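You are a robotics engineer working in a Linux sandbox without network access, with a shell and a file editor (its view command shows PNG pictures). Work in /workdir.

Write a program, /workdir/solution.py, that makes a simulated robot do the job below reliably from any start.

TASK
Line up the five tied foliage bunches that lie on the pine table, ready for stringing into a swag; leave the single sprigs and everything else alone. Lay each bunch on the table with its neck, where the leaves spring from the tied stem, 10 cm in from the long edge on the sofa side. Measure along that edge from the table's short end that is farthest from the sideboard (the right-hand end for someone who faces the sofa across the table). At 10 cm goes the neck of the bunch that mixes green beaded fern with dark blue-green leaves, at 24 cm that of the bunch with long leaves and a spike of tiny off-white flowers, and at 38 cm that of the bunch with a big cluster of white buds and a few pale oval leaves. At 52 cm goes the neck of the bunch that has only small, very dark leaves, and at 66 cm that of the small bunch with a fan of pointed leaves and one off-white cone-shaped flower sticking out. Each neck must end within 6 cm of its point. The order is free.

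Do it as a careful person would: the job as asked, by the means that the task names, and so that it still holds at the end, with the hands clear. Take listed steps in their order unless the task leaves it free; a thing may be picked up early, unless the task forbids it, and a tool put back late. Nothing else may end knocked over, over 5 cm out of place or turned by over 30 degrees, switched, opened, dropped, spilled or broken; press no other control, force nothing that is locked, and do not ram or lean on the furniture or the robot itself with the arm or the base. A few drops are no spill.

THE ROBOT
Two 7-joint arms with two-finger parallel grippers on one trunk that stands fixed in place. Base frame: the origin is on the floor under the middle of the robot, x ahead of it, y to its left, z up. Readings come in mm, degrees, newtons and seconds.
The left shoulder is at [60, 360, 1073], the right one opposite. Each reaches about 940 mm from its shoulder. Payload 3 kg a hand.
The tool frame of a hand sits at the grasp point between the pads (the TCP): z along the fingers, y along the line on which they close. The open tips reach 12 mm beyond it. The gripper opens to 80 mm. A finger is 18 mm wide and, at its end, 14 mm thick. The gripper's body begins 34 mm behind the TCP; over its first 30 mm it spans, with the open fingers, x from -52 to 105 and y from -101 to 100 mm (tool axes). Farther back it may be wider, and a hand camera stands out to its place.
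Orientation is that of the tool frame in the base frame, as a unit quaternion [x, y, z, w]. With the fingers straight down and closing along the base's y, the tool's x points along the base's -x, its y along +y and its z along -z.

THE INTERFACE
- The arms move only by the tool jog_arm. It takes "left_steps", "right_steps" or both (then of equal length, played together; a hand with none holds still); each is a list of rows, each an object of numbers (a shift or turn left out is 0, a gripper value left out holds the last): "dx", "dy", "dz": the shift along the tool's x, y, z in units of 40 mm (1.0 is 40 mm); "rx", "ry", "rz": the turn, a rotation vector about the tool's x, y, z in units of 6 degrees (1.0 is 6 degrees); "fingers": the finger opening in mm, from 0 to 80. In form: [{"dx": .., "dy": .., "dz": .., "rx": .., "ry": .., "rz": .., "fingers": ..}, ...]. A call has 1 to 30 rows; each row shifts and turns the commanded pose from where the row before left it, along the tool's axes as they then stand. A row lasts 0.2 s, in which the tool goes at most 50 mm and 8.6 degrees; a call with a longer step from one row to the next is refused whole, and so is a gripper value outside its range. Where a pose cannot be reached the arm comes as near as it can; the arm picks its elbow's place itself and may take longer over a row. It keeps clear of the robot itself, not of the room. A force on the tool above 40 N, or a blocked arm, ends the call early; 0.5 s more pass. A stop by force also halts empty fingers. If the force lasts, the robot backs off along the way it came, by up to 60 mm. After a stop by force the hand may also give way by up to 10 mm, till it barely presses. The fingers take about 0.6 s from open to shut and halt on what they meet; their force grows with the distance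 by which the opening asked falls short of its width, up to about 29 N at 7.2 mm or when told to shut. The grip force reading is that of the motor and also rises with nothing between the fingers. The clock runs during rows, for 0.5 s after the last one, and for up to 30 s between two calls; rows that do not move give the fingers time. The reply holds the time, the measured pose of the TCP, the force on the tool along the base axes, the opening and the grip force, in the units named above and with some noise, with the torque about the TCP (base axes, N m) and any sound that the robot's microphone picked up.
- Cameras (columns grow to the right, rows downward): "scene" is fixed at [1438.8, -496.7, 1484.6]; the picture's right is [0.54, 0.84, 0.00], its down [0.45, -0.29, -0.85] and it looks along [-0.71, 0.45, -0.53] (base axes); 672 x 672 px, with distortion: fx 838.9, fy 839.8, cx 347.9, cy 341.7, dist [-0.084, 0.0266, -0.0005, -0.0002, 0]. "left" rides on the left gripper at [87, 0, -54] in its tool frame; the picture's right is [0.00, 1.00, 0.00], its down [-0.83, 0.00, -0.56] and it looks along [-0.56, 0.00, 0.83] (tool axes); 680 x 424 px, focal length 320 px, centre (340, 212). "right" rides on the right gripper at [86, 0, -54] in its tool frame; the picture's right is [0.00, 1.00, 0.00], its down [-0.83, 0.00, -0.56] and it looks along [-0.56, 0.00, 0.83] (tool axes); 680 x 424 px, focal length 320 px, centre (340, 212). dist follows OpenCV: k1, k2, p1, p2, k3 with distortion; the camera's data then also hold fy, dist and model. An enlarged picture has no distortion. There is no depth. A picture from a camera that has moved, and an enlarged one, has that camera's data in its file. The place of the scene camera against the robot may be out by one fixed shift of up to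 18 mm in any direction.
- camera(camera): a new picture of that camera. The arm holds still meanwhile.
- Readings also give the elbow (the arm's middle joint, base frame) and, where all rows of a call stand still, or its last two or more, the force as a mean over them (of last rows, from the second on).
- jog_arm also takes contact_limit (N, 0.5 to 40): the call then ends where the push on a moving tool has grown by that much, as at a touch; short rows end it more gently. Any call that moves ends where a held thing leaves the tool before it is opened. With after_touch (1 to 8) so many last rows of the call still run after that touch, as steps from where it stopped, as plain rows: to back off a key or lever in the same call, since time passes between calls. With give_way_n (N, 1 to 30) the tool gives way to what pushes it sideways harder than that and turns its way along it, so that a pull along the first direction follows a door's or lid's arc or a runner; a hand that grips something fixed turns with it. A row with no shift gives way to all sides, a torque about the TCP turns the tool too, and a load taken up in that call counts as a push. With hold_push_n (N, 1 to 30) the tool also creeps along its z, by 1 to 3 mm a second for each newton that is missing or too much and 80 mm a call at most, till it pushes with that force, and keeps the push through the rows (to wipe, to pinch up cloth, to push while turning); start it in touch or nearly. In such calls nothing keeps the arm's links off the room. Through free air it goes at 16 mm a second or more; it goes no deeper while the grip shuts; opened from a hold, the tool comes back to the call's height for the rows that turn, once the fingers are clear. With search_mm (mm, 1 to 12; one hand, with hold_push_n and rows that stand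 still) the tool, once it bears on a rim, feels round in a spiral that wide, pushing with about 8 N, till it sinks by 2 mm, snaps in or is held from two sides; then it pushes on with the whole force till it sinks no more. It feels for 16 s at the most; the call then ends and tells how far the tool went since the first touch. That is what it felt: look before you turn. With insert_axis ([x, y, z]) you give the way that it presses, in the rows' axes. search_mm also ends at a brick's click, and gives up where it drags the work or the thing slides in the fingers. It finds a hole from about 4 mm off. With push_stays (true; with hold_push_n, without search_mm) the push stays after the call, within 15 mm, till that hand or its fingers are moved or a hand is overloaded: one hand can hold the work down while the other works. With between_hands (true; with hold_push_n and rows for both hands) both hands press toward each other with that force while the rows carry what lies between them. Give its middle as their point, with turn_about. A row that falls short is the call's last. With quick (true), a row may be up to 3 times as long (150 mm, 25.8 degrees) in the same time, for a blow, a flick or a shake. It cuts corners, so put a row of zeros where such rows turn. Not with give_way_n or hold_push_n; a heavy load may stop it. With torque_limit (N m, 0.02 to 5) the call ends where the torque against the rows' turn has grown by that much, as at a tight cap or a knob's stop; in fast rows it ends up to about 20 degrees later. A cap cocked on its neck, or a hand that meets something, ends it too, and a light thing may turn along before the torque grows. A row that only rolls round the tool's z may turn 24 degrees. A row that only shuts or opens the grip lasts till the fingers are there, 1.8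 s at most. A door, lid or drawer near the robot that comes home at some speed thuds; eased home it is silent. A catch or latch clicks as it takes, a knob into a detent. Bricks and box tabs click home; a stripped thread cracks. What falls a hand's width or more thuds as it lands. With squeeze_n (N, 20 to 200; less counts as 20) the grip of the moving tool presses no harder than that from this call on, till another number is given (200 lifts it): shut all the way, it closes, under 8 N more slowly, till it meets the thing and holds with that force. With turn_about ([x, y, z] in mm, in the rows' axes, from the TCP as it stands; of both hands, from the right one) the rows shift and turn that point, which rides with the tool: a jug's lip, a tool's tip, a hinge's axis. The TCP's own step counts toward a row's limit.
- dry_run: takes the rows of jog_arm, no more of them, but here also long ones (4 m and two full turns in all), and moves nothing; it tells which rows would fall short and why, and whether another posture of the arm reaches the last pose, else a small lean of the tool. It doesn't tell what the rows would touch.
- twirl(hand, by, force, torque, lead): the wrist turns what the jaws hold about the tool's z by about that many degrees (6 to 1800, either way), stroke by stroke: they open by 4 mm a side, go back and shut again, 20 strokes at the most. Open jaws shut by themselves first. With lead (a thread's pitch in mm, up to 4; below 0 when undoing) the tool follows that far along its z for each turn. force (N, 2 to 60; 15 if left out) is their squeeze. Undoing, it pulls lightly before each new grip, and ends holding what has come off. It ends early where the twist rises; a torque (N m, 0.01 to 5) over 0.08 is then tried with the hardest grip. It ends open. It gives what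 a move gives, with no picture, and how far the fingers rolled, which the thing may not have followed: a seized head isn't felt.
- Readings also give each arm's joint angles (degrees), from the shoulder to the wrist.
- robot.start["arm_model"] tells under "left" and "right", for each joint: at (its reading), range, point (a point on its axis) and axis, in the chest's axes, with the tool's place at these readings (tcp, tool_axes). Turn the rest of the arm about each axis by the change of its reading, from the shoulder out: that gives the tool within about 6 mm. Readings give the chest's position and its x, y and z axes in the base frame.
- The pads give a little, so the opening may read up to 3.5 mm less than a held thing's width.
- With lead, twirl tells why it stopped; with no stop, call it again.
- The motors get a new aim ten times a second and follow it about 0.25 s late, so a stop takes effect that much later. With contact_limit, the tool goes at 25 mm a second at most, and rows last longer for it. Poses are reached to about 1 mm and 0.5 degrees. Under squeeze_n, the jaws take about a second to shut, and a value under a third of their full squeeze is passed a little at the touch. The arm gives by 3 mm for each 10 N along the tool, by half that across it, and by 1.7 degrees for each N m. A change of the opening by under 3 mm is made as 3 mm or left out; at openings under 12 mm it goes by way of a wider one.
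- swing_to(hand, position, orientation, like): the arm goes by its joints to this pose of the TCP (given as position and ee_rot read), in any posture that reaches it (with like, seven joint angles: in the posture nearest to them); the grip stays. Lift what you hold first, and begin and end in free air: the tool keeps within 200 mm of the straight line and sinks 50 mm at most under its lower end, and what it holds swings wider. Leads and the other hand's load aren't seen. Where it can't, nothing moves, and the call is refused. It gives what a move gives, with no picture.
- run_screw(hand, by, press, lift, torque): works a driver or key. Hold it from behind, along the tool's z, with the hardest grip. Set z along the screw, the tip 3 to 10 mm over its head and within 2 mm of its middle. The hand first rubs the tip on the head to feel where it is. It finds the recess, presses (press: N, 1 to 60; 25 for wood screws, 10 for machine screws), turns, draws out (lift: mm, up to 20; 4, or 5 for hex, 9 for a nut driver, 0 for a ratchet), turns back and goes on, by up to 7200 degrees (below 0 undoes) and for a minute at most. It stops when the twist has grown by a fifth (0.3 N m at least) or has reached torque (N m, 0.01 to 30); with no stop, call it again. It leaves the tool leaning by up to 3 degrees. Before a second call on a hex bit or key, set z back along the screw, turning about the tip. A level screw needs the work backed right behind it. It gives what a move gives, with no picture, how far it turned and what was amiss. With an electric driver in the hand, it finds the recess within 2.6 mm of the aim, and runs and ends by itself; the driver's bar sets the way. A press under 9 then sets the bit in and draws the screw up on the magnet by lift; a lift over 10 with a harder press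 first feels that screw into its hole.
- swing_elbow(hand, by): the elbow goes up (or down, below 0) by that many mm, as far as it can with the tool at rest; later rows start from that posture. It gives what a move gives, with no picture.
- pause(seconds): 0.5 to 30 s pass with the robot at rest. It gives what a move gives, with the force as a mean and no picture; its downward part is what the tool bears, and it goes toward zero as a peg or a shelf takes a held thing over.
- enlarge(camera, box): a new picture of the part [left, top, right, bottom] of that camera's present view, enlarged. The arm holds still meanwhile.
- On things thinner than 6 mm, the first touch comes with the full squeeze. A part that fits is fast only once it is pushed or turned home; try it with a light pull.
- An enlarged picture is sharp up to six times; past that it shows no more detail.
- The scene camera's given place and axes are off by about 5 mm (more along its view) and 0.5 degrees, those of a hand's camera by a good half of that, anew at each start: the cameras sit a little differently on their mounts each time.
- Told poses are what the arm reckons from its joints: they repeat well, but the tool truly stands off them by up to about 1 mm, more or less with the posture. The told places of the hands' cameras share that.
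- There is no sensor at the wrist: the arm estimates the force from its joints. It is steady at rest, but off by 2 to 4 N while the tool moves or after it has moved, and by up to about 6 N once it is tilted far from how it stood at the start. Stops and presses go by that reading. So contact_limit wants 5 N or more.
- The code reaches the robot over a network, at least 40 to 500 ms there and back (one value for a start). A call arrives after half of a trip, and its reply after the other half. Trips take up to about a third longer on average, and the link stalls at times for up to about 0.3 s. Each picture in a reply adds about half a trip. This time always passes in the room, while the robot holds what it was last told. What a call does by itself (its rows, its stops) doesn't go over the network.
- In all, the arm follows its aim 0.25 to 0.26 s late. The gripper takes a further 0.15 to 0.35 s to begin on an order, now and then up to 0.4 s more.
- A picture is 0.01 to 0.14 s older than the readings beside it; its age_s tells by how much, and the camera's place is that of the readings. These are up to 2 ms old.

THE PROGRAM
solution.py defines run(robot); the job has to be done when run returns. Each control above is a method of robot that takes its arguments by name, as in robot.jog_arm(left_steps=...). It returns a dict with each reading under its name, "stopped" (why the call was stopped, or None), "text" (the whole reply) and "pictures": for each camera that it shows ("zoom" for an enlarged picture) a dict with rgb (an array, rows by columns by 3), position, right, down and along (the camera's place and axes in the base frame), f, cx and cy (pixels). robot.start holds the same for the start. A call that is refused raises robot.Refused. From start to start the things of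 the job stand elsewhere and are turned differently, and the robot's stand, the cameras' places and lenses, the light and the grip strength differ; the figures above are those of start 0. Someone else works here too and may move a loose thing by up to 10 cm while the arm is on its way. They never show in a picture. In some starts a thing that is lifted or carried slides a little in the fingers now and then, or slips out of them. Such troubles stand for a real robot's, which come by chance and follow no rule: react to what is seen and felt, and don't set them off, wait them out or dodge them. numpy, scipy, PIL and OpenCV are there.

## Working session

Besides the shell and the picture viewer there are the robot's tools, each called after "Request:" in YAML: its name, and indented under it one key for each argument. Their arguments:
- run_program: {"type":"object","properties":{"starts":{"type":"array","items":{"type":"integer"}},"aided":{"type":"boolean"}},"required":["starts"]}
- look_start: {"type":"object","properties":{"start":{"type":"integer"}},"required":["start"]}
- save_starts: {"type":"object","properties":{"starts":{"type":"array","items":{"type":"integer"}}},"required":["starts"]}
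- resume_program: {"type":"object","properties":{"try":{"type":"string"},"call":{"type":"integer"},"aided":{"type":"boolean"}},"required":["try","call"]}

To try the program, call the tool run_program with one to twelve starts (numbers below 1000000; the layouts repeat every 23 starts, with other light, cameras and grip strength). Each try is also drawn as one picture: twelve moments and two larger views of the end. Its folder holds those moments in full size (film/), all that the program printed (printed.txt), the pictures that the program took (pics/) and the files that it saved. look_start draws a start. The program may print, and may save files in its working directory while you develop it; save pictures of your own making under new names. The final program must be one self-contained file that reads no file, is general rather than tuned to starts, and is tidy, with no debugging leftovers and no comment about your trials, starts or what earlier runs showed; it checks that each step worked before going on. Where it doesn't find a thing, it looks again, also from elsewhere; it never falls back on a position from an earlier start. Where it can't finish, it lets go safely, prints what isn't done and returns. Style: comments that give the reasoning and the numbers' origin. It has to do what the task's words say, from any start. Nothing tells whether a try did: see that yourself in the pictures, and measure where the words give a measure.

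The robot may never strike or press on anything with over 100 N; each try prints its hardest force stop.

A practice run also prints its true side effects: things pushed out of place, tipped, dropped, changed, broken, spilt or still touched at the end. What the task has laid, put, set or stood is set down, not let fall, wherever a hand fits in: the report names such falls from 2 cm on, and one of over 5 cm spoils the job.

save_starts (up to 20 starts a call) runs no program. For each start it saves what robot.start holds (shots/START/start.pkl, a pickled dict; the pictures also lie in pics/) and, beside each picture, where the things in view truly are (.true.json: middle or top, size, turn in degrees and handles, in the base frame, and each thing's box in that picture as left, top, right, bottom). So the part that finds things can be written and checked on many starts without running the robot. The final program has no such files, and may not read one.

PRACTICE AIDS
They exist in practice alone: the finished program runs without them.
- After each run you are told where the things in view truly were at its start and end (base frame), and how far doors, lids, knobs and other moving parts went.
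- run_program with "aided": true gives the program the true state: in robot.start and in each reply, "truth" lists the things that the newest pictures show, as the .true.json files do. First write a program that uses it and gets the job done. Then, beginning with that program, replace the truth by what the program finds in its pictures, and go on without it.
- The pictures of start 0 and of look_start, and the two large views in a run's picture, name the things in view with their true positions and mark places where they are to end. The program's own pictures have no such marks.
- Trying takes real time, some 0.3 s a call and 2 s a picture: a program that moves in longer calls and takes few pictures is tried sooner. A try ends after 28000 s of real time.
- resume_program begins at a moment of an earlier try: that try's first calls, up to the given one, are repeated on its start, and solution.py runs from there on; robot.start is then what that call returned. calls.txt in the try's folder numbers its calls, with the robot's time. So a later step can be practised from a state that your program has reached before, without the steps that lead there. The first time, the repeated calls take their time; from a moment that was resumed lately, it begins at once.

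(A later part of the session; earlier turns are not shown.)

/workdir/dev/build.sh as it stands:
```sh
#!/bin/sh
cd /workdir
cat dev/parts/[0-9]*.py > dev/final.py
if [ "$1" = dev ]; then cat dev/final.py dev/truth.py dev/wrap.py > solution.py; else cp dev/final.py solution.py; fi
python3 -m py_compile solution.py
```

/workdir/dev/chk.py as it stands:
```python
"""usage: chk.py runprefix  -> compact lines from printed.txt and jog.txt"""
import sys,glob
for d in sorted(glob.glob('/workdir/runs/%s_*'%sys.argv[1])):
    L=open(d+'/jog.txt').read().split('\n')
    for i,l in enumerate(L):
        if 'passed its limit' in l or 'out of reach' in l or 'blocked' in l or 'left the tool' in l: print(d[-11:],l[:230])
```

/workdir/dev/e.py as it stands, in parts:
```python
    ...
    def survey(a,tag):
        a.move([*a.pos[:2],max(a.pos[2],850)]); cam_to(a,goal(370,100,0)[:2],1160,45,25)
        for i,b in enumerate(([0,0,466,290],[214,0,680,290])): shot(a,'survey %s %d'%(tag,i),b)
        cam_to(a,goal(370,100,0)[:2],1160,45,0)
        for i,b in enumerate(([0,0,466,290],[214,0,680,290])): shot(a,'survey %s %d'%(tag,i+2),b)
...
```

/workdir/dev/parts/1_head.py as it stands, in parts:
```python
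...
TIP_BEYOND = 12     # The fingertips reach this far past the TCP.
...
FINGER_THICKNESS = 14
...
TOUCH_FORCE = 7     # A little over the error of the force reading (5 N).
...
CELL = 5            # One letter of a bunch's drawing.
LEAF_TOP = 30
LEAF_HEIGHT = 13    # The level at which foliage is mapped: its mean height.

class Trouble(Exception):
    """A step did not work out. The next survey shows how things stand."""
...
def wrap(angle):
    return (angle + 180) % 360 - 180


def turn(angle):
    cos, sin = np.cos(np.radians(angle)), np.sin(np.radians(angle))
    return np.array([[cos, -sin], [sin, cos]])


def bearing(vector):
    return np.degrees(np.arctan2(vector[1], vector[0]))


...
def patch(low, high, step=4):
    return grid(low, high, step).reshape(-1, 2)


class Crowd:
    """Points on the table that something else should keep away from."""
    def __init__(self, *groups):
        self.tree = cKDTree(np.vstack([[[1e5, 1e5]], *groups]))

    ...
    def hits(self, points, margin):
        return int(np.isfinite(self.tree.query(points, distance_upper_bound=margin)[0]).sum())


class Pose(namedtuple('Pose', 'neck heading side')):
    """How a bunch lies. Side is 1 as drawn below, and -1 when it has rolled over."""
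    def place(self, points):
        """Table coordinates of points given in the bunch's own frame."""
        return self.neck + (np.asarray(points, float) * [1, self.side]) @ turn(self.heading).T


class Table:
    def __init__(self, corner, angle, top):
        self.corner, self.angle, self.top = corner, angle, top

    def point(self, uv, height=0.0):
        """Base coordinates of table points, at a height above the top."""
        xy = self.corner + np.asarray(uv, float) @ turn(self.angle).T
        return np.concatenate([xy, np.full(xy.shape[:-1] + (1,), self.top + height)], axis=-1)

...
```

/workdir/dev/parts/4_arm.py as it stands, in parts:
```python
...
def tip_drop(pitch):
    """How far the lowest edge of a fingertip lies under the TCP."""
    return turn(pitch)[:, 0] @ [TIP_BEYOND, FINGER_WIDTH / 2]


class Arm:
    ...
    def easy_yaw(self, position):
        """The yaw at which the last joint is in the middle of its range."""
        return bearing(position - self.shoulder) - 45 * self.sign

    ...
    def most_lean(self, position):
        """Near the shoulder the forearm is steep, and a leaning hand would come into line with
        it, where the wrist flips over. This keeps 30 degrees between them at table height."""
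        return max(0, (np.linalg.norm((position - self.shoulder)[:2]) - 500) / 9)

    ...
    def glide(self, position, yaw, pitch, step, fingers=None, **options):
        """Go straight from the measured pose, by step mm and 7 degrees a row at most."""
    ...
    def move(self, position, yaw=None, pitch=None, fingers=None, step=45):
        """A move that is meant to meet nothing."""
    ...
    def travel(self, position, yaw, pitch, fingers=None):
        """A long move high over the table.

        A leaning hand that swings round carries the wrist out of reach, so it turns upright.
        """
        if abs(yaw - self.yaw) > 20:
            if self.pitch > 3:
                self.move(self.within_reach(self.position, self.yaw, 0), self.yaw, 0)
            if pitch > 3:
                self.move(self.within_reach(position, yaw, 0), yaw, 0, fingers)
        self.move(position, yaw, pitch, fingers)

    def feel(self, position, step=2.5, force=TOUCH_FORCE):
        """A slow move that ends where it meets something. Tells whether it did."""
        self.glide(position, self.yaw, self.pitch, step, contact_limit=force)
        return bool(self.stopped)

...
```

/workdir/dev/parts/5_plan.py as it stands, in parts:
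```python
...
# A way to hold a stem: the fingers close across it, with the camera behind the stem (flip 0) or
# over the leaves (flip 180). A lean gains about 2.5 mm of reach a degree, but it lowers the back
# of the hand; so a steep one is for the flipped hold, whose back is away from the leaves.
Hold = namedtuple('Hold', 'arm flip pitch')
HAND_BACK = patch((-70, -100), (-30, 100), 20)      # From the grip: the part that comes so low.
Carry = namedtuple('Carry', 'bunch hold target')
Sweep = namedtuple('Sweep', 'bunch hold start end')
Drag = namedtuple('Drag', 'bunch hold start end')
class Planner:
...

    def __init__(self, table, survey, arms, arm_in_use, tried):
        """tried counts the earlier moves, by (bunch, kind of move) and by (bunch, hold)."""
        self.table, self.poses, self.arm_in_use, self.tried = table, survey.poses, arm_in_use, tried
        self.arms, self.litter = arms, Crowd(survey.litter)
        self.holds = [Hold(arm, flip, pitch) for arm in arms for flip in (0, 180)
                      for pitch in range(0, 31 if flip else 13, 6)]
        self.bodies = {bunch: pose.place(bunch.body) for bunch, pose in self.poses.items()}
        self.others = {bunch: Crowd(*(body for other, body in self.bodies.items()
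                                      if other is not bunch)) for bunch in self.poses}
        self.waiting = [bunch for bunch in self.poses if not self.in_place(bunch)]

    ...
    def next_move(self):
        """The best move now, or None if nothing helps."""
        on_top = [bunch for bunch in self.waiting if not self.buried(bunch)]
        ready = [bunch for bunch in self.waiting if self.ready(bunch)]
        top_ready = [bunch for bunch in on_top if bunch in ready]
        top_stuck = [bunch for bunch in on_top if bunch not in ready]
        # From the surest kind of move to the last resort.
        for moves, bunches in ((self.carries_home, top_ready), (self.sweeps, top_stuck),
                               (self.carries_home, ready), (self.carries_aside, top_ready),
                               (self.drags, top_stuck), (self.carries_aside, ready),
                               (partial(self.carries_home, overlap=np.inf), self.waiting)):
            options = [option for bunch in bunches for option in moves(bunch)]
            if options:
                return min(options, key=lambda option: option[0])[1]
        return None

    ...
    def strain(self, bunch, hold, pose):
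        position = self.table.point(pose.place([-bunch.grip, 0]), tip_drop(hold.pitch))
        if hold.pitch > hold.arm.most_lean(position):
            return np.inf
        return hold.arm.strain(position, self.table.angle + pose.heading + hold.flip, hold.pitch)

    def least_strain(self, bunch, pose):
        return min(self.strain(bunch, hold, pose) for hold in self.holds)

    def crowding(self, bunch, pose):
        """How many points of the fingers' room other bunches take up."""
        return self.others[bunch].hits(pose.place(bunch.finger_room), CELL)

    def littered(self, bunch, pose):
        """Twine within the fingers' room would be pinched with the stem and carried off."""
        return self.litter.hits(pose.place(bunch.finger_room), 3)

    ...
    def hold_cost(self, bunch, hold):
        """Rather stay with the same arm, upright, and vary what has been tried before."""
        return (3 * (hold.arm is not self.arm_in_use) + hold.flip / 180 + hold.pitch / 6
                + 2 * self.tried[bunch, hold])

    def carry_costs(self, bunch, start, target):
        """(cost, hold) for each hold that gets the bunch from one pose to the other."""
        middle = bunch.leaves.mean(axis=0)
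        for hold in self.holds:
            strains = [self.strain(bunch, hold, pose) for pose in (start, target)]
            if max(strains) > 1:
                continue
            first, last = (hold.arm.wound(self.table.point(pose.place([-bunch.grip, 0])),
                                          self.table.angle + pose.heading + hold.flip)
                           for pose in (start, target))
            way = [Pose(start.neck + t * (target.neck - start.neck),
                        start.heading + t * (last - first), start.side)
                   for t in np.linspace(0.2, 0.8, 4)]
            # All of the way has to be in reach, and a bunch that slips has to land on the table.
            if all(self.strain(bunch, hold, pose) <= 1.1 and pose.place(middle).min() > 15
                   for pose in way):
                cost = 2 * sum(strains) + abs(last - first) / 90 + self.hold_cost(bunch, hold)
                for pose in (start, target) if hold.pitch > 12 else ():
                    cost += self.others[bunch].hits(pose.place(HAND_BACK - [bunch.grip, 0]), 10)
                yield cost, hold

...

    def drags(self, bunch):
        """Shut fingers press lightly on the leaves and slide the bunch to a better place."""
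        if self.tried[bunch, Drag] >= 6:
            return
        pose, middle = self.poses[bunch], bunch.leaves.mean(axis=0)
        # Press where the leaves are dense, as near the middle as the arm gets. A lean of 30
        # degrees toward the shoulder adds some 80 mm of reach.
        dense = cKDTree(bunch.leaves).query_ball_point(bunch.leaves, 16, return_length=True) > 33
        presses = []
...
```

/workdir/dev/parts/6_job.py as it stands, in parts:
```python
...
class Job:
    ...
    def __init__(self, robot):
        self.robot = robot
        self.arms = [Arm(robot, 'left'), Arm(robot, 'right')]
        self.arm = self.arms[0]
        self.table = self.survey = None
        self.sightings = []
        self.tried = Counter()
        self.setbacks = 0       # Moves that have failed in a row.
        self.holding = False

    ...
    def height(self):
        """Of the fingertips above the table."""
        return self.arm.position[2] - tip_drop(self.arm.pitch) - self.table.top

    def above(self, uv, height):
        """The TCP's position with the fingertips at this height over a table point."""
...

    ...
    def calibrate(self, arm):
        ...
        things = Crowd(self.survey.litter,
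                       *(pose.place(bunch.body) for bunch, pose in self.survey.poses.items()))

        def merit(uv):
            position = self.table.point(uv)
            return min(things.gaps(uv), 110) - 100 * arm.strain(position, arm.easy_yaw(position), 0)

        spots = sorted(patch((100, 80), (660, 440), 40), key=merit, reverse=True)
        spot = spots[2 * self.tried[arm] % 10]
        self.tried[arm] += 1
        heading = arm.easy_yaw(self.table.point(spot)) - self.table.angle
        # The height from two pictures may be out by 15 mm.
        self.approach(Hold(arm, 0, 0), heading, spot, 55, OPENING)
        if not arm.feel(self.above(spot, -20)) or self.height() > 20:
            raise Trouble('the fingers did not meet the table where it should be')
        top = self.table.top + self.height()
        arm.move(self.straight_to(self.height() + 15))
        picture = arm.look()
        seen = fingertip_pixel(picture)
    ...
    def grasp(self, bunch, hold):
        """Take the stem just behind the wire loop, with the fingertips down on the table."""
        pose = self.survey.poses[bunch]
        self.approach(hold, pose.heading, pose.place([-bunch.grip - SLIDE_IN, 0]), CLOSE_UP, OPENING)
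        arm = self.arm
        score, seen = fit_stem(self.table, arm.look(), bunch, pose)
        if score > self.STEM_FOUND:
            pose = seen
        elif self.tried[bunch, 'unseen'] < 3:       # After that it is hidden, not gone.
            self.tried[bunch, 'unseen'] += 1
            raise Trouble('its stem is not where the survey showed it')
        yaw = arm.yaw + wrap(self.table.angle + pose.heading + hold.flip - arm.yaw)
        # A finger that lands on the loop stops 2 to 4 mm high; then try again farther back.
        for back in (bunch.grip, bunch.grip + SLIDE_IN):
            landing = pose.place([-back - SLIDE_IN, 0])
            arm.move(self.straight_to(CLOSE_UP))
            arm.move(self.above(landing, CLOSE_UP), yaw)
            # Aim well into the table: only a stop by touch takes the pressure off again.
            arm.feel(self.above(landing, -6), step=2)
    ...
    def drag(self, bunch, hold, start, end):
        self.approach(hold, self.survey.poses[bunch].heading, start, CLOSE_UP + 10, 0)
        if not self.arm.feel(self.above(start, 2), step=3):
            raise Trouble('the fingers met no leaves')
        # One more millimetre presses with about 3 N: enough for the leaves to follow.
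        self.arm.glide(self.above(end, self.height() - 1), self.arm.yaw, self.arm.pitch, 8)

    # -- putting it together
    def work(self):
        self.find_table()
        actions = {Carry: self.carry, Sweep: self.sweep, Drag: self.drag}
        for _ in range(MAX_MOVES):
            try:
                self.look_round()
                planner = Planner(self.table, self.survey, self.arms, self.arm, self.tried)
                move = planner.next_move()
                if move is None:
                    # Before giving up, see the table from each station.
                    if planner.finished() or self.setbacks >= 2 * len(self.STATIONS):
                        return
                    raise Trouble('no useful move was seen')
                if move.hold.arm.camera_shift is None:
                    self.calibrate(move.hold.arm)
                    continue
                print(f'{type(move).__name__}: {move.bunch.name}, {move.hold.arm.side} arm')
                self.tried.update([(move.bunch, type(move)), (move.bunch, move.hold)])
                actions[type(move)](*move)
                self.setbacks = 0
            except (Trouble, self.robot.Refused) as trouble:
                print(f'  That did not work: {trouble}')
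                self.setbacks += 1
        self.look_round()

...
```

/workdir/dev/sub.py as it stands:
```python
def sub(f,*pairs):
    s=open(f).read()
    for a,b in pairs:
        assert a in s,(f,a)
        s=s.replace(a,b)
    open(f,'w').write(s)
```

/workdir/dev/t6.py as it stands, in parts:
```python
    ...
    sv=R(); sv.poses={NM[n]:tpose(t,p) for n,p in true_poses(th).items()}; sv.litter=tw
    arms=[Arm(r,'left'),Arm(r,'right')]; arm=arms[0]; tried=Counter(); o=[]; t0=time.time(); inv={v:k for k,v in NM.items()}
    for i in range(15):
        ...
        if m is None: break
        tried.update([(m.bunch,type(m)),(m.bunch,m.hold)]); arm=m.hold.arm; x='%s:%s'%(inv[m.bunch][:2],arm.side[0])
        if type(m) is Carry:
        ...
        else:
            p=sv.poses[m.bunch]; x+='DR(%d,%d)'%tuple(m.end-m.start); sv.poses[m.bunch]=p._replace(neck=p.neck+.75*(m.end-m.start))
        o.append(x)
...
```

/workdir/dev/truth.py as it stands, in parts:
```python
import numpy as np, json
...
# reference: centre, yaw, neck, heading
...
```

```bash
cd /workdir && python3 - <<'EOF'
import sys,re; sys.path.insert(0,'dev')
from sub import sub
sub('dev/parts/4_arm.py',
("return turn(pitch)[:, 0] @ [TIP_BEYOND","return turn(abs(pitch))[:, 0] @ [TIP_BEYOND"),
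("if self.pitch > 3:","if abs(self.pitch) > 3:"),("            if pitch > 3:","            if abs(pitch) > 3:"))
s=open('dev/parts/5_plan.py').read()
s=s[:s.index('    def drags(self, bunch):')]+'''    def hook_hold(self, bunch, point):
        """The most upright hold in which shut fingers reach a point, or None.

        They lean toward the shoulder, which adds up to 80 mm of reach. As no close-up will move
        this aim, it may use part of the margin that a grasp keeps.
        """
        for pitch, arm, skew in product((0, 15, 30), self.arms, (0, -20, 20)):
            position = self.table.point(point, LEAF_HEIGHT + tip_drop(pitch))
            yaw = bearing(arm.shoulder - position) + skew if pitch else arm.easy_yaw(position)
            if pitch <= arm.most_lean(position) and arm.strain(position, yaw, pitch) < 1.15:
                return Hold(arm, yaw - self.table.angle - self.poses[bunch].heading, pitch)
        return None

    def drags(self, bunch):
        """Shut fingers come down behind the leaves and draw the bunch to a better place."""
        earlier = [move.start for move in self.history if isinstance(move, Drag)]
        if len(earlier) >= 12:
            return
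        pose = self.poses[bunch]
        leaves = pose.place(bunch.leaves)
        middle = leaves.mean(axis=0)
        for direction, aside in product(range(0, 360, 15), range(-30, 31, 10)):
            axes = turn(direction)
            depths, offsets = ((leaves - middle) @ axes).T
            lane = depths[np.abs(offsets - aside) < FINGER_THICKNESS]
            if len(lane) < 40:      # Under 35 mm of leaves ahead would slip past the fingers.
                continue
            # Land behind the leaves or, if that is too far, on the slope of their last third.
            for depth in np.arange(lane.min() - FINGER_THICKNESS, np.percentile(lane, 33), 4):
                start = middle + axes @ [depth, aside]
                hold = self.hook_hold(bunch, start)
                if hold is not None:
                    break
            else:
                continue
            # Where a drag has left the bunch lying, the next one should begin elsewhere.
            doubt = max(0, depth - lane.min()) / 5 + 3 * Crowd(*earlier).hits([start], 12)
            for length in (45, 70, 95):
                end = start + length * axes[:, 0]
                if self.hook_hold(bunch, end) is not None:
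                    yield (doubt + length / 50 + self.drag_cost(bunch, hold, start, end, aside),
                           Drag(bunch, hold, start, end))

    def drag_cost(self, bunch, hold, start, end, aside):
        """How badly a drag would leave the bunch, and what it would disturb on the way."""
        pose = self.poses[bunch]
        middle = pose.place(bunch.leaves.mean(axis=0))
        # Pushed off its middle, a bunch turns as well; it rests some 45 mm round that middle.
        shift = (end - start) * 45 ** 2 / (45 ** 2 + aside ** 2)
        swing = -np.degrees(np.linalg.norm(shift) * aside / 45 ** 2)
        way = [Pose(middle + t * shift + turn(t * swing) @ (pose.neck - middle),
                    pose.heading + t * swing, pose.side) for t in (0.25, 0.5, 0.75, 1)]
        after = way[-1]
        if (middle + shift).min() < 60 or after.neck.min() < 30:        # Too near an edge.
            return np.inf
        swept = np.vstack([step.place(bunch.body) for step in way])
        strain = self.least_strain(bunch, after)
        return (5 * strain + 20 * max(0, strain - 0.7) + abs(swing) / 20
                + self.crowding(bunch, after) / 3 + self.littered(bunch, after)
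                + self.litter.hits(swept, 8) / 4
                + self.others[bunch].hits(after.place(bunch.body), 10) / 5
                + 5 * self.others[bunch].hits(np.linspace(start, end, 4), 20))
'''
open('dev/parts/5_plan.py','w').write(s)
sub('dev/parts/5_plan.py',
("""# over the leaves (flip 180). A lean gains about 2.5 mm of reach a degree, but it lowers the back
# of the hand; so a steep one is for the flipped hold, whose back is away from the leaves.
Hold = namedtuple('Hold', 'arm flip pitch')
HAND_BACK = patch((-70, -100), (-30, 100), 20)      # From the grip: the part that comes so low.
""","""# over the leaves (flip 180). A lean gains up to 3 mm of reach a degree, but it lowers one side of
# the hand. The pitches are those that keep it above the bunch's own leaves and the table.
Hold = namedtuple('Hold', 'arm flip pitch')
PITCHES = {0: range(-12, 13, 6), 180: range(0, 31, 6)}
# From the grip: where a hand that leans steeply comes lower than other bunches' leaves.
LOW_SIDE = patch((-110, -100), (-30, 100), 20)
"""),
("""    def __init__(self, table, survey, arms, arm_in_use, tried):
        \"\"\"tried counts the earlier moves, by (bunch, kind of move) and by (bunch, hold).\"\"\"
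        self.table, self.poses, self.arm_in_use, self.tried = table, survey.poses, arm_in_use, tried
        self.arms, self.litter = arms, Crowd(survey.litter)
        self.holds = [Hold(arm, flip, pitch) for arm in arms for flip in (0, 180)
                      for pitch in range(0, 31 if flip else 13, 6)]
""","""    def __init__(self, table, survey, arms, arm_in_use, history):
        self.table, self.poses, self.litter = table, survey.poses, Crowd(survey.litter)
        self.arms, self.arm_in_use, self.history = arms, arm_in_use, history
        self.tried = Counter((move.bunch, way) for move in history
                             for way in (type(move), move.hold))
        self.holds = [Hold(arm, flip, pitch) for arm in arms
                      for flip in PITCHES for pitch in PITCHES[flip]]
"""),
("""            options = [option for bunch in bunches for option in moves(bunch)]
""","""            options = [option for bunch in bunches for option in moves(bunch) if option[0] < np.inf]
"""),
("if hold.pitch > hold.arm.most_lean(position):","if abs(hold.pitch) > hold.arm.most_lean(position):"),
("hold.flip / 180 + hold.pitch / 6","hold.flip / 180 + abs(hold.pitch) / 6"),
("""                for pose in (start, target) if hold.pitch > 12 else ():
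                    cost += self.others[bunch].hits(pose.place(HAND_BACK - [bunch.grip, 0]), 10)
""","""                for pose in () if -6 <= hold.pitch <= 12 else (start, target):
                    cost += self.others[bunch].hits(pose.place(LOW_SIDE - [bunch.grip, 0]), 10)
"""))
sub('dev/parts/6_job.py',
("""        self.tried = Counter()
""","""        self.history = []       # The moves begun so far.
        self.retries = Counter()        # Of an arm's calibration, and of a bunch's close-up.
"""),
("""        spot = spots[2 * self.tried[arm] % 10]
        self.tried[arm] += 1
""","""        spot = spots[2 * self.retries[arm] % 10]
        self.retries[arm] += 1
"""),
("""        elif self.tried[bunch, 'unseen'] < 3:       # After that it is hidden, not gone.
            self.tried[bunch, 'unseen'] += 1
""","""        elif self.retries[bunch] < 3:       # After that it is hidden, not gone.
            self.retries[bunch] += 1
"""),
("""        if not self.arm.feel(self.above(start, 2), step=3):
            raise Trouble('the fingers met no leaves')
        # One more millimetre presses with about 3 N: enough for the leaves to follow.
        self.arm.glide(self.above(end, self.height() - 1), self.arm.yaw, self.arm.pitch, 8)
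""","""        # A leaning hand stays higher, so that its low side clears the leaves.
        lowest = 3 + hold.pitch / 3
        self.arm.feel(self.above(start, lowest), step=3)
        # Fingers that rest on leaves press by another millimetre, about 3 N, to keep their hold.
        self.arm.feel(self.above(end, max(self.height() - 1, lowest)), 5, force=2 * TOUCH_FORCE)
"""),
("self.arm, self.tried)","self.arm, self.history)"),
("""                self.tried.update([(move.bunch, type(move)), (move.bunch, move.hold)])
""","""                self.history.append(move)
"""))
sub('dev/parts/1_head.py',("LEAF_TOP = 30\n",""))
sub('dev/t6.py',("tried=Counter()","tried=[]"),("tried.update([(m.bunch,type(m)),(m.bunch,m.hold)])","tried.append(m)"),
("""p=sv.poses[m.bunch]; x+='DR(%d,%d)'%tuple(m.end-m.start); sv.poses[m.bunch]=p._replace(neck=p.neck+.75*(m.end-m.start))""",
"""p=sv.poses[m.bunch]; d=m.end-m.start; mid=p.place(m.bunch.leaves.mean(0)); a=((m.start-mid)@turn(bearing(d)))[1]; sh=d*45**2/(45**2+a*a); sw=-np.degrees(np.linalg.norm(sh)*a/45**2)
            x+='DR[p%d at(%d,%d) dir%d L%d sw%d]'%(m.hold.pitch,*((m.start-p.neck)@turn(p.heading)),wrap(bearing(d)-p.heading),np.linalg.norm(d),sw); sv.poses[m.bunch]=Pose(mid+sh+turn(sw)@(p.neck-mid),p.heading+sw,1)"""))
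EOF
grep -n LEAF_TOP dev/parts/*.py; python3 dev/t6.py
```

```text
0 ho:r da:l-6 bu:lSW bu:lF fe:lF he:l  1s
1 ho:r da:lF24(508,100,70) bu:lSW bu:lF fe:lF he:l  0s
2 ho:r fe:r(100,100,100) da:r-6 bu:rSW bu:r he:r  0s
3 ho:r bu:rSW bu:r6 fe:r he:r da:lF24(460,100,45) da:r  2s
4 ho:r da:r-6 bu:rSW bu:r6 fe:r he:r  0s
5 ho:r da:r-6 bu:rSW bu:r6 fe:r he:r  1s
6 ho:r da:r bu:rSW bu:r6 fe:r he:r  0s
7 ho:r bu:rSW bu:r fe:r he:r da:l-6(460,100,45) da:r  1s
8 ho:r bu:rSW bu:r6 fe:r he:r da:lDR[p30 at(-9,24) dir2 L94 sw-55] da:l  2s
9 ho:r da:r bu:rSW bu:r6 fe:r he:r  0s
10 ho:r da:lF24(508,100,70) bu:lSW bu:lF fe:lF he:l  0s
11 ho:r bu:rSW bu:r fe:r he:r da:rDR[p30 at(-11,0) dir20 L94 sw-55] da:r-6  3s
12 ho:r da:r-12 bu:rSW bu:r6 fe:r he:r  1s
13 ho:r bu:rSW bu:r fe:r he:r da:lDR[p30 at(51,-44) dir79 L70 sw-18] da:r  3s
14 ho:r da:r bu:rSW bu:r fe:r he:r  1s
15 ho:r da:r bu:rSW bu:r fe:r he:r  1s
16 ho:r da:r bu:rSW bu:r6 fe:r he:r  1s
17 ho:r da:r fe:r(100,100,100) bu:rSW bu:r6 he:r  1s
18 ho:r da:lF24(508,100,70) bu:lSW bu:lF he:l fe:lF  1s
19 ho:r bu:rSW bu:r fe:r he:r da:lDR[p30 at(110,-46) dir142 L94 sw-25] da:r  3s
20 ho:r da:lF24(508,100,70) bu:lSW bu:lF fe:lF he:l  0s
21 ho:r da:r bu:rSW bu:r6 fe:r he:r  0s
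22 ho:r bu:rSW bu:r6 fe:r he:r da:lDR[p30 at(15,-28) dir45 L44 sw-21] da:l-6  2s
```

```bash
cd /workdir && sed -i 's|abs(swing) / 20|abs(swing) / 5|' dev/parts/5_plan.py && python3 dev/t6.py | grep DR; sed -i 's/>11))/>15))/' dev/wrap.py; sh dev/build.sh dev
```

```text
8 ho:r bu:rSW bu:r6 fe:r he:r da:lDR[p30 at(-9,14) dir2 L94 sw-44] da:l-6  2s
11 ho:r bu:rSW bu:r fe:r he:r da:lDR[p30 at(81,-35) dir125 L70 sw-18] da:r  2s
13 ho:r bu:rSW bu:r fe:r he:r da:lDR[p30 at(60,-50) dir79 L95 sw0] da:r  1s
19 ho:r bu:rSW bu:r fe:r he:r da:lDR[p30 at(73,-26) dir96 L95 sw0] da:r  2s
22 ho:r bu:rSW bu:r6 fe:r he:r da:lDR[p30 at(15,-28) dir45 L44 sw-21] da:l-6  2s
```

Request:
run_program:
  starts: [34,31,35,45]
  aided: true

```text
start 34: the program ran to its end; ended at 309 s after 190 calls; force stops 2, the hardest at 40 N; side effects: none; picture: runs/023_start34/film.png
truly, at the start (base frame, mm): white hop bunch middle [533.0, -194.0, 725.0], turned 135.0 degrees; pine table top [894.0, -130.0, 720.0], turned 135.0 degrees; dark eucalyptus bunch middle [847.0, -6.0, 734.0], turned -177.0 degrees; white bud bunch middle [539.0, 84.0, 729.0], turned 135.0 degrees; trailing fern bunch middle [398.0, 97.0, 724.0], turned 135.0 degrees; white heather bunch middle [530.0, 133.0, 727.0], turned 135.0 degrees; willow leaf spray of the white heather bunch middle [614.0, 131.0, 728.0], turned to -0.2 degrees (shut 0.0, open 30.0); main spray of the white heather bunch middle [617.0, 91.0, 729.0], turned to -0.3 degrees (shut 0.0, open 30.0); leaf rosette of the white heather bunch middle [543.0, 124.0, 730.0], turned to -0.8 degrees (shut 0.0, open 30.0); sage leaf spray of the white bud bunch middle [504.0, 116.0, 736.0], turned to 0.4 degrees (shut 0.0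, open 30.0); white bud spray of the white bud bunch middle [493.0, 67.0, 738.0], turned to -4.8 degrees (shut 0.0, open 30.0); main spray of the trailing fern bunch middle [458.0, 175.0, 724.0], turned to 1.3 degrees (shut 0.0, open 30.0); bead fern spray of the trailing fern bunch middle [439.0, 165.0, 728.0], turned to -0.4 degrees (shut 0.0, open 30.0); main spray of the white bud bunch middle [447.0, 100.0, 731.0], turned to 3.7 degrees (shut 0.0, open 30.0); dark eucalyptus spray of the trailing fern bunch middle [403.0, 173.0, 732.0], turned to 1.3 degrees (shut 0.0, open 30.0); main spray of the dark eucalyptus bunch middle [842.0, 72.0, 729.0], turned to 0.0 degrees (shut 0.0, open 30.0)
truly, at the end (base frame, mm): white hop bunch middle [721.0, -281.0, 725.0], turned 81.0 degrees; pine table top [894.0, -130.0, 720.0], turned 135.0 degrees; dark eucalyptus bunch middle [634.0, -161.0, 734.0], turned 125.0 degrees; white bud bunch middle [555.0, -61.0, 727.0], turned 9.0 degrees; trailing fern bunch middle [336.0, 144.0, 724.0], turned 119.0 degrees; white heather bunch middle [458.0, 28.0, 727.0], turned -169.0 degrees; white bud spray of the white bud bunch middle [570.0, -15.0, 740.0], turned to -4.7 degrees (shut 0.0, open 30.0); sage leaf spray of the white bud bunch middle [602.0, -52.0, 733.0], turned to -0.6 degrees (shut 0.0, open 30.0); main spray of the white bud bunch middle [622.0, 4.0, 731.0], turned to 1.2 degrees (shut 0.0, open 30.0); short piece of twine middle [513.0, -76.0, 721.0]; leaf rosette of the white heather bunch middle [473.0, 34.0, 730.0], turned to -1.2 degrees (shut 0.0, open 30.0); main spray of the white heather bunch middle [542.0, 76.0, 729.0], turned to -0.3 degrees (shut 0.0, open 30.0); willow leaf spray of the white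 heather bunch middle [507.0, 97.0, 728.0], turned to -0.2 degrees (shut 0.0, open 30.0); dark eucalyptus spray of the dark eucalyptus bunch middle [672.0, -136.0, 736.0], turned to -2.0 degrees (shut 0.0, open 30.0); main spray of the dark eucalyptus bunch middle [697.0, -115.0, 729.0], turned to -0.0 degrees (shut 0.0, open 30.0); twine offcut middle [781.0, -67.0, 721.0]
truly, parts that move: willow leaf spray of the white heather bunch turns from 0 (shut) to 30 (open) degrees: -0.2 at the start, -5.7 to 1.2 on the way, -0.2 at the end; main spray of the white heather bunch turns from 0 (shut) to 30 (open) degrees: -0.3 at the start, -1.9 to 2 on the way, -0.3 at the end; leaf rosette of the white heather bunch turns from 0 (shut) to 30 (open) degrees: -0.8 at the start, -2.3 to -0.8 on the way, -1.2 at the end; sage leaf spray of the white bud bunch turns from 0 (shut) to 30 (open) degrees: 0.4 at the start, -0.7 to 1 on the way, -0.6 at the end; white bud spray of the white bud bunch turns from 0 (shut) to 30 (open) degrees: -4.8 at the start, -4.8 to -3.6 on the way, -4.7 at the end; main spray of the trailing fern bunch turns from 0 (shut) to 30 (open) degrees: 1.3 at the start, -3.1 to 3.3 on the way, 1.3 at the end; bead fern spray of the trailing fern bunch turns from 0 (shut) to 30 (open) degrees: -0.4 at the start, -2.5 to 0.8 on the way, -0.4 at the end; main spray of the white bud bunch turns from 0 (shut) to 30 (open) degrees: 3.7 at the start, -0.9 to 3.7 on the way, 1.2 at the end
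   cal right [1.4 0.9] 716.0 720.4 [187. 121.] -44.7
Carry: cone flower bunch, right arm
   fit 0.80 (2.4 -4.4 1) (1.4 -0.2 -1) f0 p0 h0.7 w4.8
Sweep: white bud bunch, right arm
Carry: white bud bunch, right arm
   fit 0.67 (-2.5 -0.8 0) (1.1 -4.9 -5M) f0 p0 h0.9 w4.2
Carry: fern bunch, right arm
   fit 0.82 (-3.4 -1.7 0) (0.4 -1.7 0) f0 p0 h1.1 w4.5
Carry: flower spike bunch, right arm
   fit 0.75 (-1.0 1.1 0) (-0.8 -1.4 0) f0 p0 h1.3 w9.0
   cal left [-2.   0.9] 720.4 720.3 [187. 121.] -44.7
Drag: dark leaf bunch, left arm
Carry: dark leaf bunch, right arm
   fit 0.72 (0.3 1.0 0) (0.6 -0.1 3) f0 p0 h0.8 w5.5
Done: the neck of the fern bunch is 2 mm from its point
Done: the neck of the flower spike bunch is 1 mm from its point
Done: the neck of the white bud bunch is 4 mm from its point
Done: the neck of the dark leaf bunch is 5 mm from its point
Done: the neck of the cone flower bunch is 10 mm from its point

start 31: the program ran to its end; ended at 444 s after 225 calls; force stops 0; side effects: none; picture: runs/023_start31/film.png
truly, at the start (base frame, mm): white hop bunch middle [580.0, -127.0, 725.0], turned 168.0 degrees; pine table top [929.0, -95.0, 720.0], turned 135.0 degrees; dark eucalyptus bunch middle [866.0, 47.0, 734.0], turned 171.0 degrees; white bud bunch middle [575.0, 119.0, 729.0], turned 135.0 degrees; trailing fern bunch middle [434.0, 132.0, 724.0], turned 135.0 degrees; white heather bunch middle [565.0, 168.0, 727.0], turned 135.0 degrees; dark eucalyptus spray of the trailing fern bunch middle [439.0, 208.0, 732.0], turned to 1.3 degrees (shut 0.0, open 30.0); bead fern spray of the trailing fern bunch middle [474.0, 200.0, 728.0], turned to -0.4 degrees (shut 0.0, open 30.0); main spray of the trailing fern bunch middle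 [493.0, 211.0, 724.0], turned to 1.3 degrees (shut 0.0, open 30.0); willow leaf spray of the white hop bunch middle [555.0, -73.0, 730.0], turned to -0.4 degrees (shut 0.0, open 30.0); white hop spray of the white hop bunch middle [497.0, -89.0, 732.0], turned to -0.7 degrees (shut 0.0, open 30.0); main spray of the white hop bunch middle [563.0, -74.0, 725.0], turned to 0.4 degrees (shut 0.0, open 30.0); sage leaf spray of the white bud bunch middle [539.0, 151.0, 736.0], turned to 0.4 degrees (shut 0.0, open 30.0); main spray of the white bud bunch middle [483.0, 135.0, 731.0], turned to 3.7 degrees (shut 0.0, open 30.0); leaf rosette of the white heather bunch middle [578.0, 160.0, 730.0], turned to -0.8 degrees (shut 0.0, open 30.0); white bud spray of the white bud bunch middle [528.0, 103.0, 738.0], turned to -4.8 degrees (shut 0.0, open 30.0)
truly, at the end (base frame, mm): white hop bunch middle [750.0, -248.0, 725.0], turned 82.0 degrees; pine table top [929.0, -95.0, 720.0], turned 135.0 degrees; dark eucalyptus bunch middle [664.0, -129.0, 734.0], turned 125.0 degrees; white bud bunch middle [587.0, -27.0, 727.0], turned 7.0 degrees; trailing fern bunch middle [367.0, 175.0, 724.0], turned 119.0 degrees; white heather bunch middle [487.0, 60.0, 727.0], turned -171.0 degrees; white bud spray of the white bud bunch middle [603.0, 19.0, 740.0], turned to -4.8 degrees (shut 0.0, open 30.0); sage leaf spray of the white bud bunch middle [634.0, -19.0, 733.0], turned to -0.5 degrees (shut 0.0, open 30.0); main spray of the white bud bunch middle [656.0, 36.0, 731.0], turned to 1.4 degrees (shut 0.0, open 30.0); short piece of twine middle [548.0, -41.0, 721.0]; main spray of the white heather bunch middle [571.0, 105.0, 729.0], turned to -0.3 degrees (shut 0.0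, open 30.0); leaf rosette of the white heather bunch middle [501.0, 65.0, 730.0], turned to -1.2 degrees (shut 0.0, open 30.0); willow leaf spray of the white heather bunch middle [537.0, 127.0, 728.0], turned to -0.2 degrees (shut 0.0, open 30.0); dark eucalyptus spray of the dark eucalyptus bunch middle [702.0, -105.0, 736.0], turned to -2.0 degrees (shut 0.0, open 30.0); main spray of the dark eucalyptus bunch middle [727.0, -84.0, 729.0], turned to -0.0 degrees (shut 0.0, open 30.0); twine offcut middle [816.0, -31.0, 721.0]
truly, parts that move: dark eucalyptus spray of the trailing fern bunch turns from 0 (shut) to 30 (open) degrees: 1.3 at the start, -0.2 to 1.8 on the way, 1.3 at the end; bead fern spray of the trailing fern bunch turns from 0 (shut) to 30 (open) degrees: -0.4 at the start, -2.2 to 0.5 on the way, -0.3 at the end; main spray of the trailing fern bunch turns from 0 (shut) to 30 (open) degrees: 1.3 at the start, -3 to 3 on the way, 1.4 at the end; willow leaf spray of the white hop bunch turns from 0 (shut) to 30 (open) degrees: -0.4 at the start, -2.1 to -0.2 on the way, -0.2 at the end; white hop spray of the white hop bunch turns from 0 (shut) to 30 (open) degrees: -0.7 at the start, -2.3 to -0.7 on the way, -1.4 at the end; main spray of the white hop bunch turns from 0 (shut) to 30 (open) degrees: 0.4 at the start, -1.1 to 0.4 on the way, 0 at the end; sage leaf spray of the white bud bunch turns from 0 (shut) to 30 (open) degrees: 0.4 at the start, -0.7 to 1.1 on the way, -0.5 at the end; main spray of the white bud bunch turns from 0 (shut) to 30 (open) degrees: 3.7 at the start, -0.9 to 3.7 on the way, 1.4 at the end
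   cal right [ 1.9 -5. ] 723.0 721.0 [217. 155.] -45.1
Carry: cone flower bunch, right arm
   fit 0.92 (1.2 -3.9 0) (-0.3 -2.0 -5) f0 p0 h0.9 w4.5
Sweep: white bud bunch, right arm
Carry: white bud bunch, right arm
   fit 0.83 (-0.1 -0.6 -1) (-2.5 -2.4 -4) f0 p6 h1.0 w4.2
Carry: fern bunch, right arm
   fit 0.88 (0.8 2.5 -1) (0.7 -0.2 1) f0 p0 h1.1 w4.5
Carry: flower spike bunch, right arm
   fit 0.85 (-1.0 7.9 -3) (-0.9 1.5 0) f0 p0 h-0.1 w8.8
   cal left [0.2 0.9] 721.0 719.3 [216. 156.] -45.1
Drag: dark leaf bunch, left arm
Drag: dark leaf bunch, left arm
Drag: dark leaf bunch, left arm
Carry: dark leaf bunch, left arm
   fit 0.90 (-4.6 -4.3 0) (-0.5 -1.2 3) f0 p0 h1.0 w5.6
Done: the neck of the fern bunch is 4 mm from its point
Done: the neck of the flower spike bunch is 4 mm from its point
Done: the neck of the white bud bunch is 4 mm from its point
Done: the neck of the dark leaf bunch is 3 mm from its point
Done: the neck of the cone flower bunch is 6 mm from its point

start 35: the program ran to its end; ended at 259 s after 157 calls; force stops 1, the hardest at 40 N; side effects: none; picture: runs/023_start35/film.png
truly, at the start (base frame, mm): white hop bunch middle [621.0, -188.0, 725.0], turned 145.0 degrees; pine table top [1000.0, -165.0, 720.0], turned 135.0 degrees; dark eucalyptus bunch middle [834.0, -43.0, 734.0], turned 135.0 degrees; white bud bunch middle [645.0, 49.0, 729.0], turned 135.0 degrees; trailing fern bunch middle [504.0, 62.0, 724.0], turned 135.0 degrees; white heather bunch middle [636.0, 97.0, 727.0], turned 135.0 degrees; dark eucalyptus spray of the trailing fern bunch middle [510.0, 137.0, 732.0], turned to 1.3 degrees (shut 0.0, open 30.0); bead fern spray of the trailing fern bunch middle [545.0, 130.0, 728.0],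 turned to -0.4 degrees (shut 0.0, open 30.0); main spray of the trailing fern bunch middle [564.0, 140.0, 724.0], turned to 1.3 degrees (shut 0.0, open 30.0); main spray of the white bud bunch middle [553.0, 65.0, 731.0], turned to 3.7 degrees (shut 0.0, open 30.0); sage leaf spray of the white bud bunch middle [610.0, 80.0, 736.0], turned to 0.4 degrees (shut 0.0, open 30.0); white hop spray of the white hop bunch middle [560.0, -121.0, 732.0], turned to -1.9 degrees (shut 0.0, open 30.0); leaf rosette of the white heather bunch middle [649.0, 89.0, 730.0], turned to -0.8 degrees (shut 0.0, open 30.0); white bud spray of the white bud bunch middle [599.0, 32.0, 738.0], turned to -4.8 degrees (shut 0.0, open 30.0); willow leaf spray of the white hop bunch middle [620.0, -129.0, 730.0], turned to -0.4 degrees (shut 0.0, open 30.0); main spray of the white hop bunch middle [626.0, -132.0, 726.0], turned to 1.6 degrees (shut 0.0, open 30.0)
truly, at the end (base frame, mm): white hop bunch middle [824.0, -317.0, 725.0], turned 82.0 degrees; pine table top [1000.0, -165.0, 720.0], turned 135.0 degrees; dark eucalyptus bunch middle [738.0, -197.0, 734.0], turned 126.0 degrees; white bud bunch middle [661.0, -94.0, 727.0], turned 6.0 degrees; trailing fern bunch middle [442.0, 110.0, 724.0], turned 120.0 degrees; white heather bunch middle [562.0, -7.0, 727.0], turned -169.0 degrees; white bud spray of the white bud bunch middle [678.0, -49.0, 740.0], turned to -4.8 degrees (shut 0.0, open 30.0); sage leaf spray of the white bud bunch middle [708.0, -88.0, 733.0], turned to -0.6 degrees (shut 0.0, open 30.0); main spray of the white bud bunch middle [731.0, -33.0, 731.0], turned to 1.6 degrees (shut 0.0, open 30.0); short piece of twine middle [619.0, -112.0, 721.0]; leaf rosette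 of the white heather bunch middle [576.0, -1.0, 730.0], turned to -1.2 degrees (shut 0.0, open 30.0); main spray of the white heather bunch middle [645.0, 41.0, 729.0], turned to -0.3 degrees (shut 0.0, open 30.0); willow leaf spray of the white heather bunch middle [611.0, 61.0, 728.0], turned to -0.2 degrees (shut 0.0, open 30.0); dark eucalyptus spray of the dark eucalyptus bunch middle [776.0, -171.0, 736.0], turned to -2.0 degrees (shut 0.0, open 30.0); main spray of the dark eucalyptus bunch middle [801.0, -150.0, 729.0], turned to 0.0 degrees (shut 0.0, open 30.0); twine offcut middle [887.0, -102.0, 721.0]
truly, parts that move: dark eucalyptus spray of the trailing fern bunch turns from 0 (shut) to 30 (open) degrees: 1.3 at the start, -5.3 to 1.5 on the way, 1.5 at the end; bead fern spray of the trailing fern bunch turns from 0 (shut) to 30 (open) degrees: -0.4 at the start, -2.7 to -0.1 on the way, -0.2 at the end; main spray of the trailing fern bunch turns from 0 (shut) to 30 (open) degrees: 1.3 at the start, -7.6 to 1.7 on the way, 1.7 at the end; main spray of the white bud bunch turns from 0 (shut) to 30 (open) degrees: 3.7 at the start, -0.9 to 3.7 on the way, 1.6 at the end; sage leaf spray of the white bud bunch turns from 0 (shut) to 30 (open) degrees: 0.4 at the start, -0.8 to 1 on the way, -0.6 at the end; white hop spray of the white hop bunch turns from 0 (shut) to 30 (open) degrees: -1.9 at the start, -2.2 to -1.3 on the way, -1.3 at the end; leaf rosette of the white heather bunch turns from 0 (shut) to 30 (open) degrees: -0.8 at the start, -2.3 to -0.8 on the way, -1.2 at the end; white bud spray of the white bud bunch turns from 0 (shut) to 30 (open) degrees: -4.8 at the start, -4.8 to -3.5 on the way, -4.8 at the end
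   cal right [-2.2  3.3] 714.2 720.6 [293.  87.] -45.0
Carry: cone flower bunch, right arm
   fit 0.83 (1.1 -3.8 0) (-0.3 -0.6 -3) f0 p0 h0.8 w4.3
Carry: dark leaf bunch, right arm
   fit 0.70 (0.5 2.8 0) (-0.2 0.9 5) f0 p-12 h1.4 w5.8
Sweep: white bud bunch, right arm
Carry: white bud bunch, right arm
   fit 0.68 (-3.8 -1.8 1) (-3.5 -0.0 -1) f0 p6 h0.7 w4.1
Carry: fern bunch, right arm
   fit 0.82 (-2.2 -1.8 -1) (1.0 -2.1 1) f0 p0 h-0.2 w3.8
Carry: flower spike bunch, right arm
   fit 0.73 (-1.1 1.5 -1) (-0.8 0.4 -1) f0 p0 h0.1 w8.7
Done: the neck of the fern bunch is 4 mm from its point
Done: the neck of the flower spike bunch is 2 mm from its point
Done: the neck of the white bud bunch is 6 mm from its point
Done: the neck of the dark leaf bunch is 7 mm from its point
Done: the neck of the cone flower bunch is 10 mm from its point

start 45: the program ran to its end; ended at 406 s after 255 calls; force stops 0; side effects: none; picture: runs/023_start45/film.png
truly, at the start (base frame, mm): white hop bunch middle [569.0, -159.0, 725.0], turned 135.0 degrees; pine table top [929.0, -95.0, 720.0], turned 135.0 degrees; dark eucalyptus bunch middle [855.0, 105.0, 734.0], turned 128.0 degrees; white bud bunch middle [575.0, 119.0, 729.0], turned 135.0 degrees; trailing fern bunch middle [434.0, 132.0, 724.0], turned 135.0 degrees; white heather bunch middle [565.0, 168.0, 727.0], turned 135.0 degrees; dark eucalyptus spray of the trailing fern bunch middle [439.0, 208.0, 732.0], turned to 1.3 degrees (shut 0.0, open 30.0); bead fern spray of the trailing fern bunch middle [474.0, 200.0, 728.0], turned to -0.4 degrees (shut 0.0, open 30.0); main spray of the trailing fern bunch middle [493.0, 211.0, 724.0], turned to 1.3 degrees (shut 0.0, open 30.0); main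 spray of the white bud bunch middle [483.0, 135.0, 731.0], turned to 3.7 degrees (shut 0.0, open 30.0); sage leaf spray of the white bud bunch middle [539.0, 151.0, 736.0], turned to 0.4 degrees (shut 0.0, open 30.0); white bud spray of the white bud bunch middle [528.0, 103.0, 738.0], turned to -4.8 degrees (shut 0.0, open 30.0); leaf rosette of the white heather bunch middle [578.0, 160.0, 730.0], turned to -0.8 degrees (shut 0.0, open 30.0); willow leaf spray of the white hop bunch middle [577.0, -100.0, 730.0], turned to -0.0 degrees (shut 0.0, open 30.0); main spray of the white hop bunch middle [583.0, -105.0, 724.0], turned to 0.4 degrees (shut 0.0, open 30.0); willow leaf spray of the white heather bunch middle [650.0, 166.0, 728.0], turned to -0.2 degrees (shut 0.0, open 30.0)
truly, at the end (base frame, mm): white hop bunch middle [762.0, -251.0, 725.0], turned 82.0 degrees; pine table top [929.0, -95.0, 720.0], turned 135.0 degrees; dark eucalyptus bunch middle [675.0, -135.0, 734.0], turned 114.0 degrees; white bud bunch middle [593.0, -31.0, 727.0], turned 9.0 degrees; trailing fern bunch middle [380.0, 177.0, 724.0], turned 128.0 degrees; white heather bunch middle [497.0, 58.0, 727.0], turned -169.0 degrees; white bud spray of the white bud bunch middle [609.0, 15.0, 740.0], turned to -4.7 degrees (shut 0.0, open 30.0); sage leaf spray of the white bud bunch middle [640.0, -22.0, 733.0], turned to -0.6 degrees (shut 0.0, open 30.0); main spray of the white bud bunch middle [661.0, 33.0, 731.0], turned to 1.3 degrees (shut 0.0, open 30.0); short piece of twine middle [548.0, -41.0, 721.0]; leaf rosette of the white heather bunch middle [511.0, 64.0, 730.0], turned to -1.2 degrees (shut 0.0, open 30.0); main spray of the white heather bunch middle [580.0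, 106.0, 729.0], turned to -0.3 degrees (shut 0.0, open 30.0); willow leaf spray of the white heather bunch middle [546.0, 127.0, 728.0], turned to -0.2 degrees (shut 0.0, open 30.0); dark eucalyptus spray of the dark eucalyptus bunch middle [717.0, -118.0, 736.0], turned to -2.0 degrees (shut 0.0, open 30.0); main spray of the dark eucalyptus bunch middle [746.0, -103.0, 729.0], turned to -0.0 degrees (shut 0.0, open 30.0); twine offcut middle [816.0, -31.0, 721.0]
truly, parts that move: dark eucalyptus spray of the trailing fern bunch turns from 0 (shut) to 30 (open) degrees: 1.3 at the start, -5.4 to 1.3 on the way, 1.1 at the end; bead fern spray of the trailing fern bunch turns from 0 (shut) to 30 (open) degrees: -0.4 at the start, -2.7 to -0.3 on the way, -0.5 at the end; main spray of the trailing fern bunch turns from 0 (shut) to 30 (open) degrees: 1.3 at the start, -7.6 to 1.5 on the way, 1.1 at the end; main spray of the white bud bunch turns from 0 (shut) to 30 (open) degrees: 3.7 at the start, -0.9 to 3.7 on the way, 1.3 at the end; sage leaf spray of the white bud bunch turns from 0 (shut) to 30 (open) degrees: 0.4 at the start, -0.7 to 1.1 on the way, -0.6 at the end; white bud spray of the white bud bunch turns from 0 (shut) to 30 (open) degrees: -4.8 at the start, -4.8 to -3.6 on the way, -4.7 at the end; leaf rosette of the white heather bunch turns from 0 (shut) to 30 (open) degrees: -0.8 at the start, -2.3 to -0.8 on the way, -1.2 at the end; willow leaf spray of the white hop bunch turns from 0 (shut) to 30 (open) degrees: -0 at the start, -2.1 to 0.7 on the way, -0.2 at the end
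   cal right [-0.6 -2.6] 719.1 720.5 [226. 150.] -44.9
Carry: cone flower bunch, right arm
   fit 0.86 (-2.0 -0.5 1) (-0.0 0.2 -1) f0 p0 h1.1 w4.3
  That did not work: stopped in row 6 (right hand): the held thing left the tool; the commanded pose is now the measured one
Carry: cone flower bunch, right arm
   fit 0.88 (-2.4 0.2 0) (-2.2 0.7 0) f0 p-6 h0.2 w4.2
Sweep: white bud bunch, right arm
Carry: white bud bunch, right arm
   fit 0.87 (-0.2 0.9 0) (-0.5 -3.0 -3) f0 p6 h1.3 w4.1
Carry: fern bunch, right arm
   fit 0.81 (-2.0 1.3 0) (-0.6 -0.4 2) f0 p0 h0.9 w4.1
Sweep: flower spike bunch, right arm
Carry: flower spike bunch, right arm
   fit 0.83 (-0.5 -0.7 0) (-2.0 -2.1 0) f0 p-6 h0.5 w8.5
   cal left [ 0.1 -4.2] 720.5 720.5 [226. 150.] -44.9
Drag: dark leaf bunch, left arm
Carry: dark leaf bunch, left arm
   fit 0.89 (-2.6 -2.5 0) (1.3 0.0 3) f180 p24 h-0.2 w5.6
  That did not work: stopped in row 5 (left hand): the held thing left the tool; the commanded pose is now the measured one
Carry: dark leaf bunch, left arm
   fit 0.90 (-1.7 -2.0 0) (0.7 0.6 5) f180 p12 h1.2 w6.0
Done: the neck of the fern bunch is 7 mm from its point
Done: the neck of the flower spike bunch is 2 mm from its point
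Done: the neck of the white bud bunch is 2 mm from its point
Done: the neck of the dark leaf bunch is 1 mm from its point
Done: the neck of the cone flower bunch is 5 mm from its point
```

```bash
cd /workdir && python3 dev/chk.py 023 | cut -c1-150
```

```text
023_start34 17 jog r [681.1, -259.2, 732.4] y54 p0 w24.0 J[10, 46, -1, 105, 1, 29, -46] F[-1, 0, 0] stopped in row 23 (right hand): the force on the t
023_start34 138 jog l [540.0, 335.1, 732.3] y-47 p0 w24.0 J[20, 33, -12, 136, 29, 14, -66] F[2, 0, 0] stopped in row 25 (left hand): the force on the 
023_start35 120 jog r [493.5, 15.0, 732.4] y71 p0 w23.5 J[42, 40, -1, 118, 2, 22, -32] F[0, 0, 1] stopped in row 3 (right hand): the force on the tool
023_start45 39 jog r [692.9, -237.2, 776.5] y61 p0 w0.0 J[15, 42, -4, 104, 5, 35, -54] F[0, -2, 0] stopped in row 6 (right hand): the held thing left 
023_start45 218 jog l [756.0, 9.9, 780.1] y-137 p24 w0.0 J[34, 62, -6, 67, -25, 47, -89] F[0, 1, 0] stopped in row 5 (left hand): the held thing left 
```

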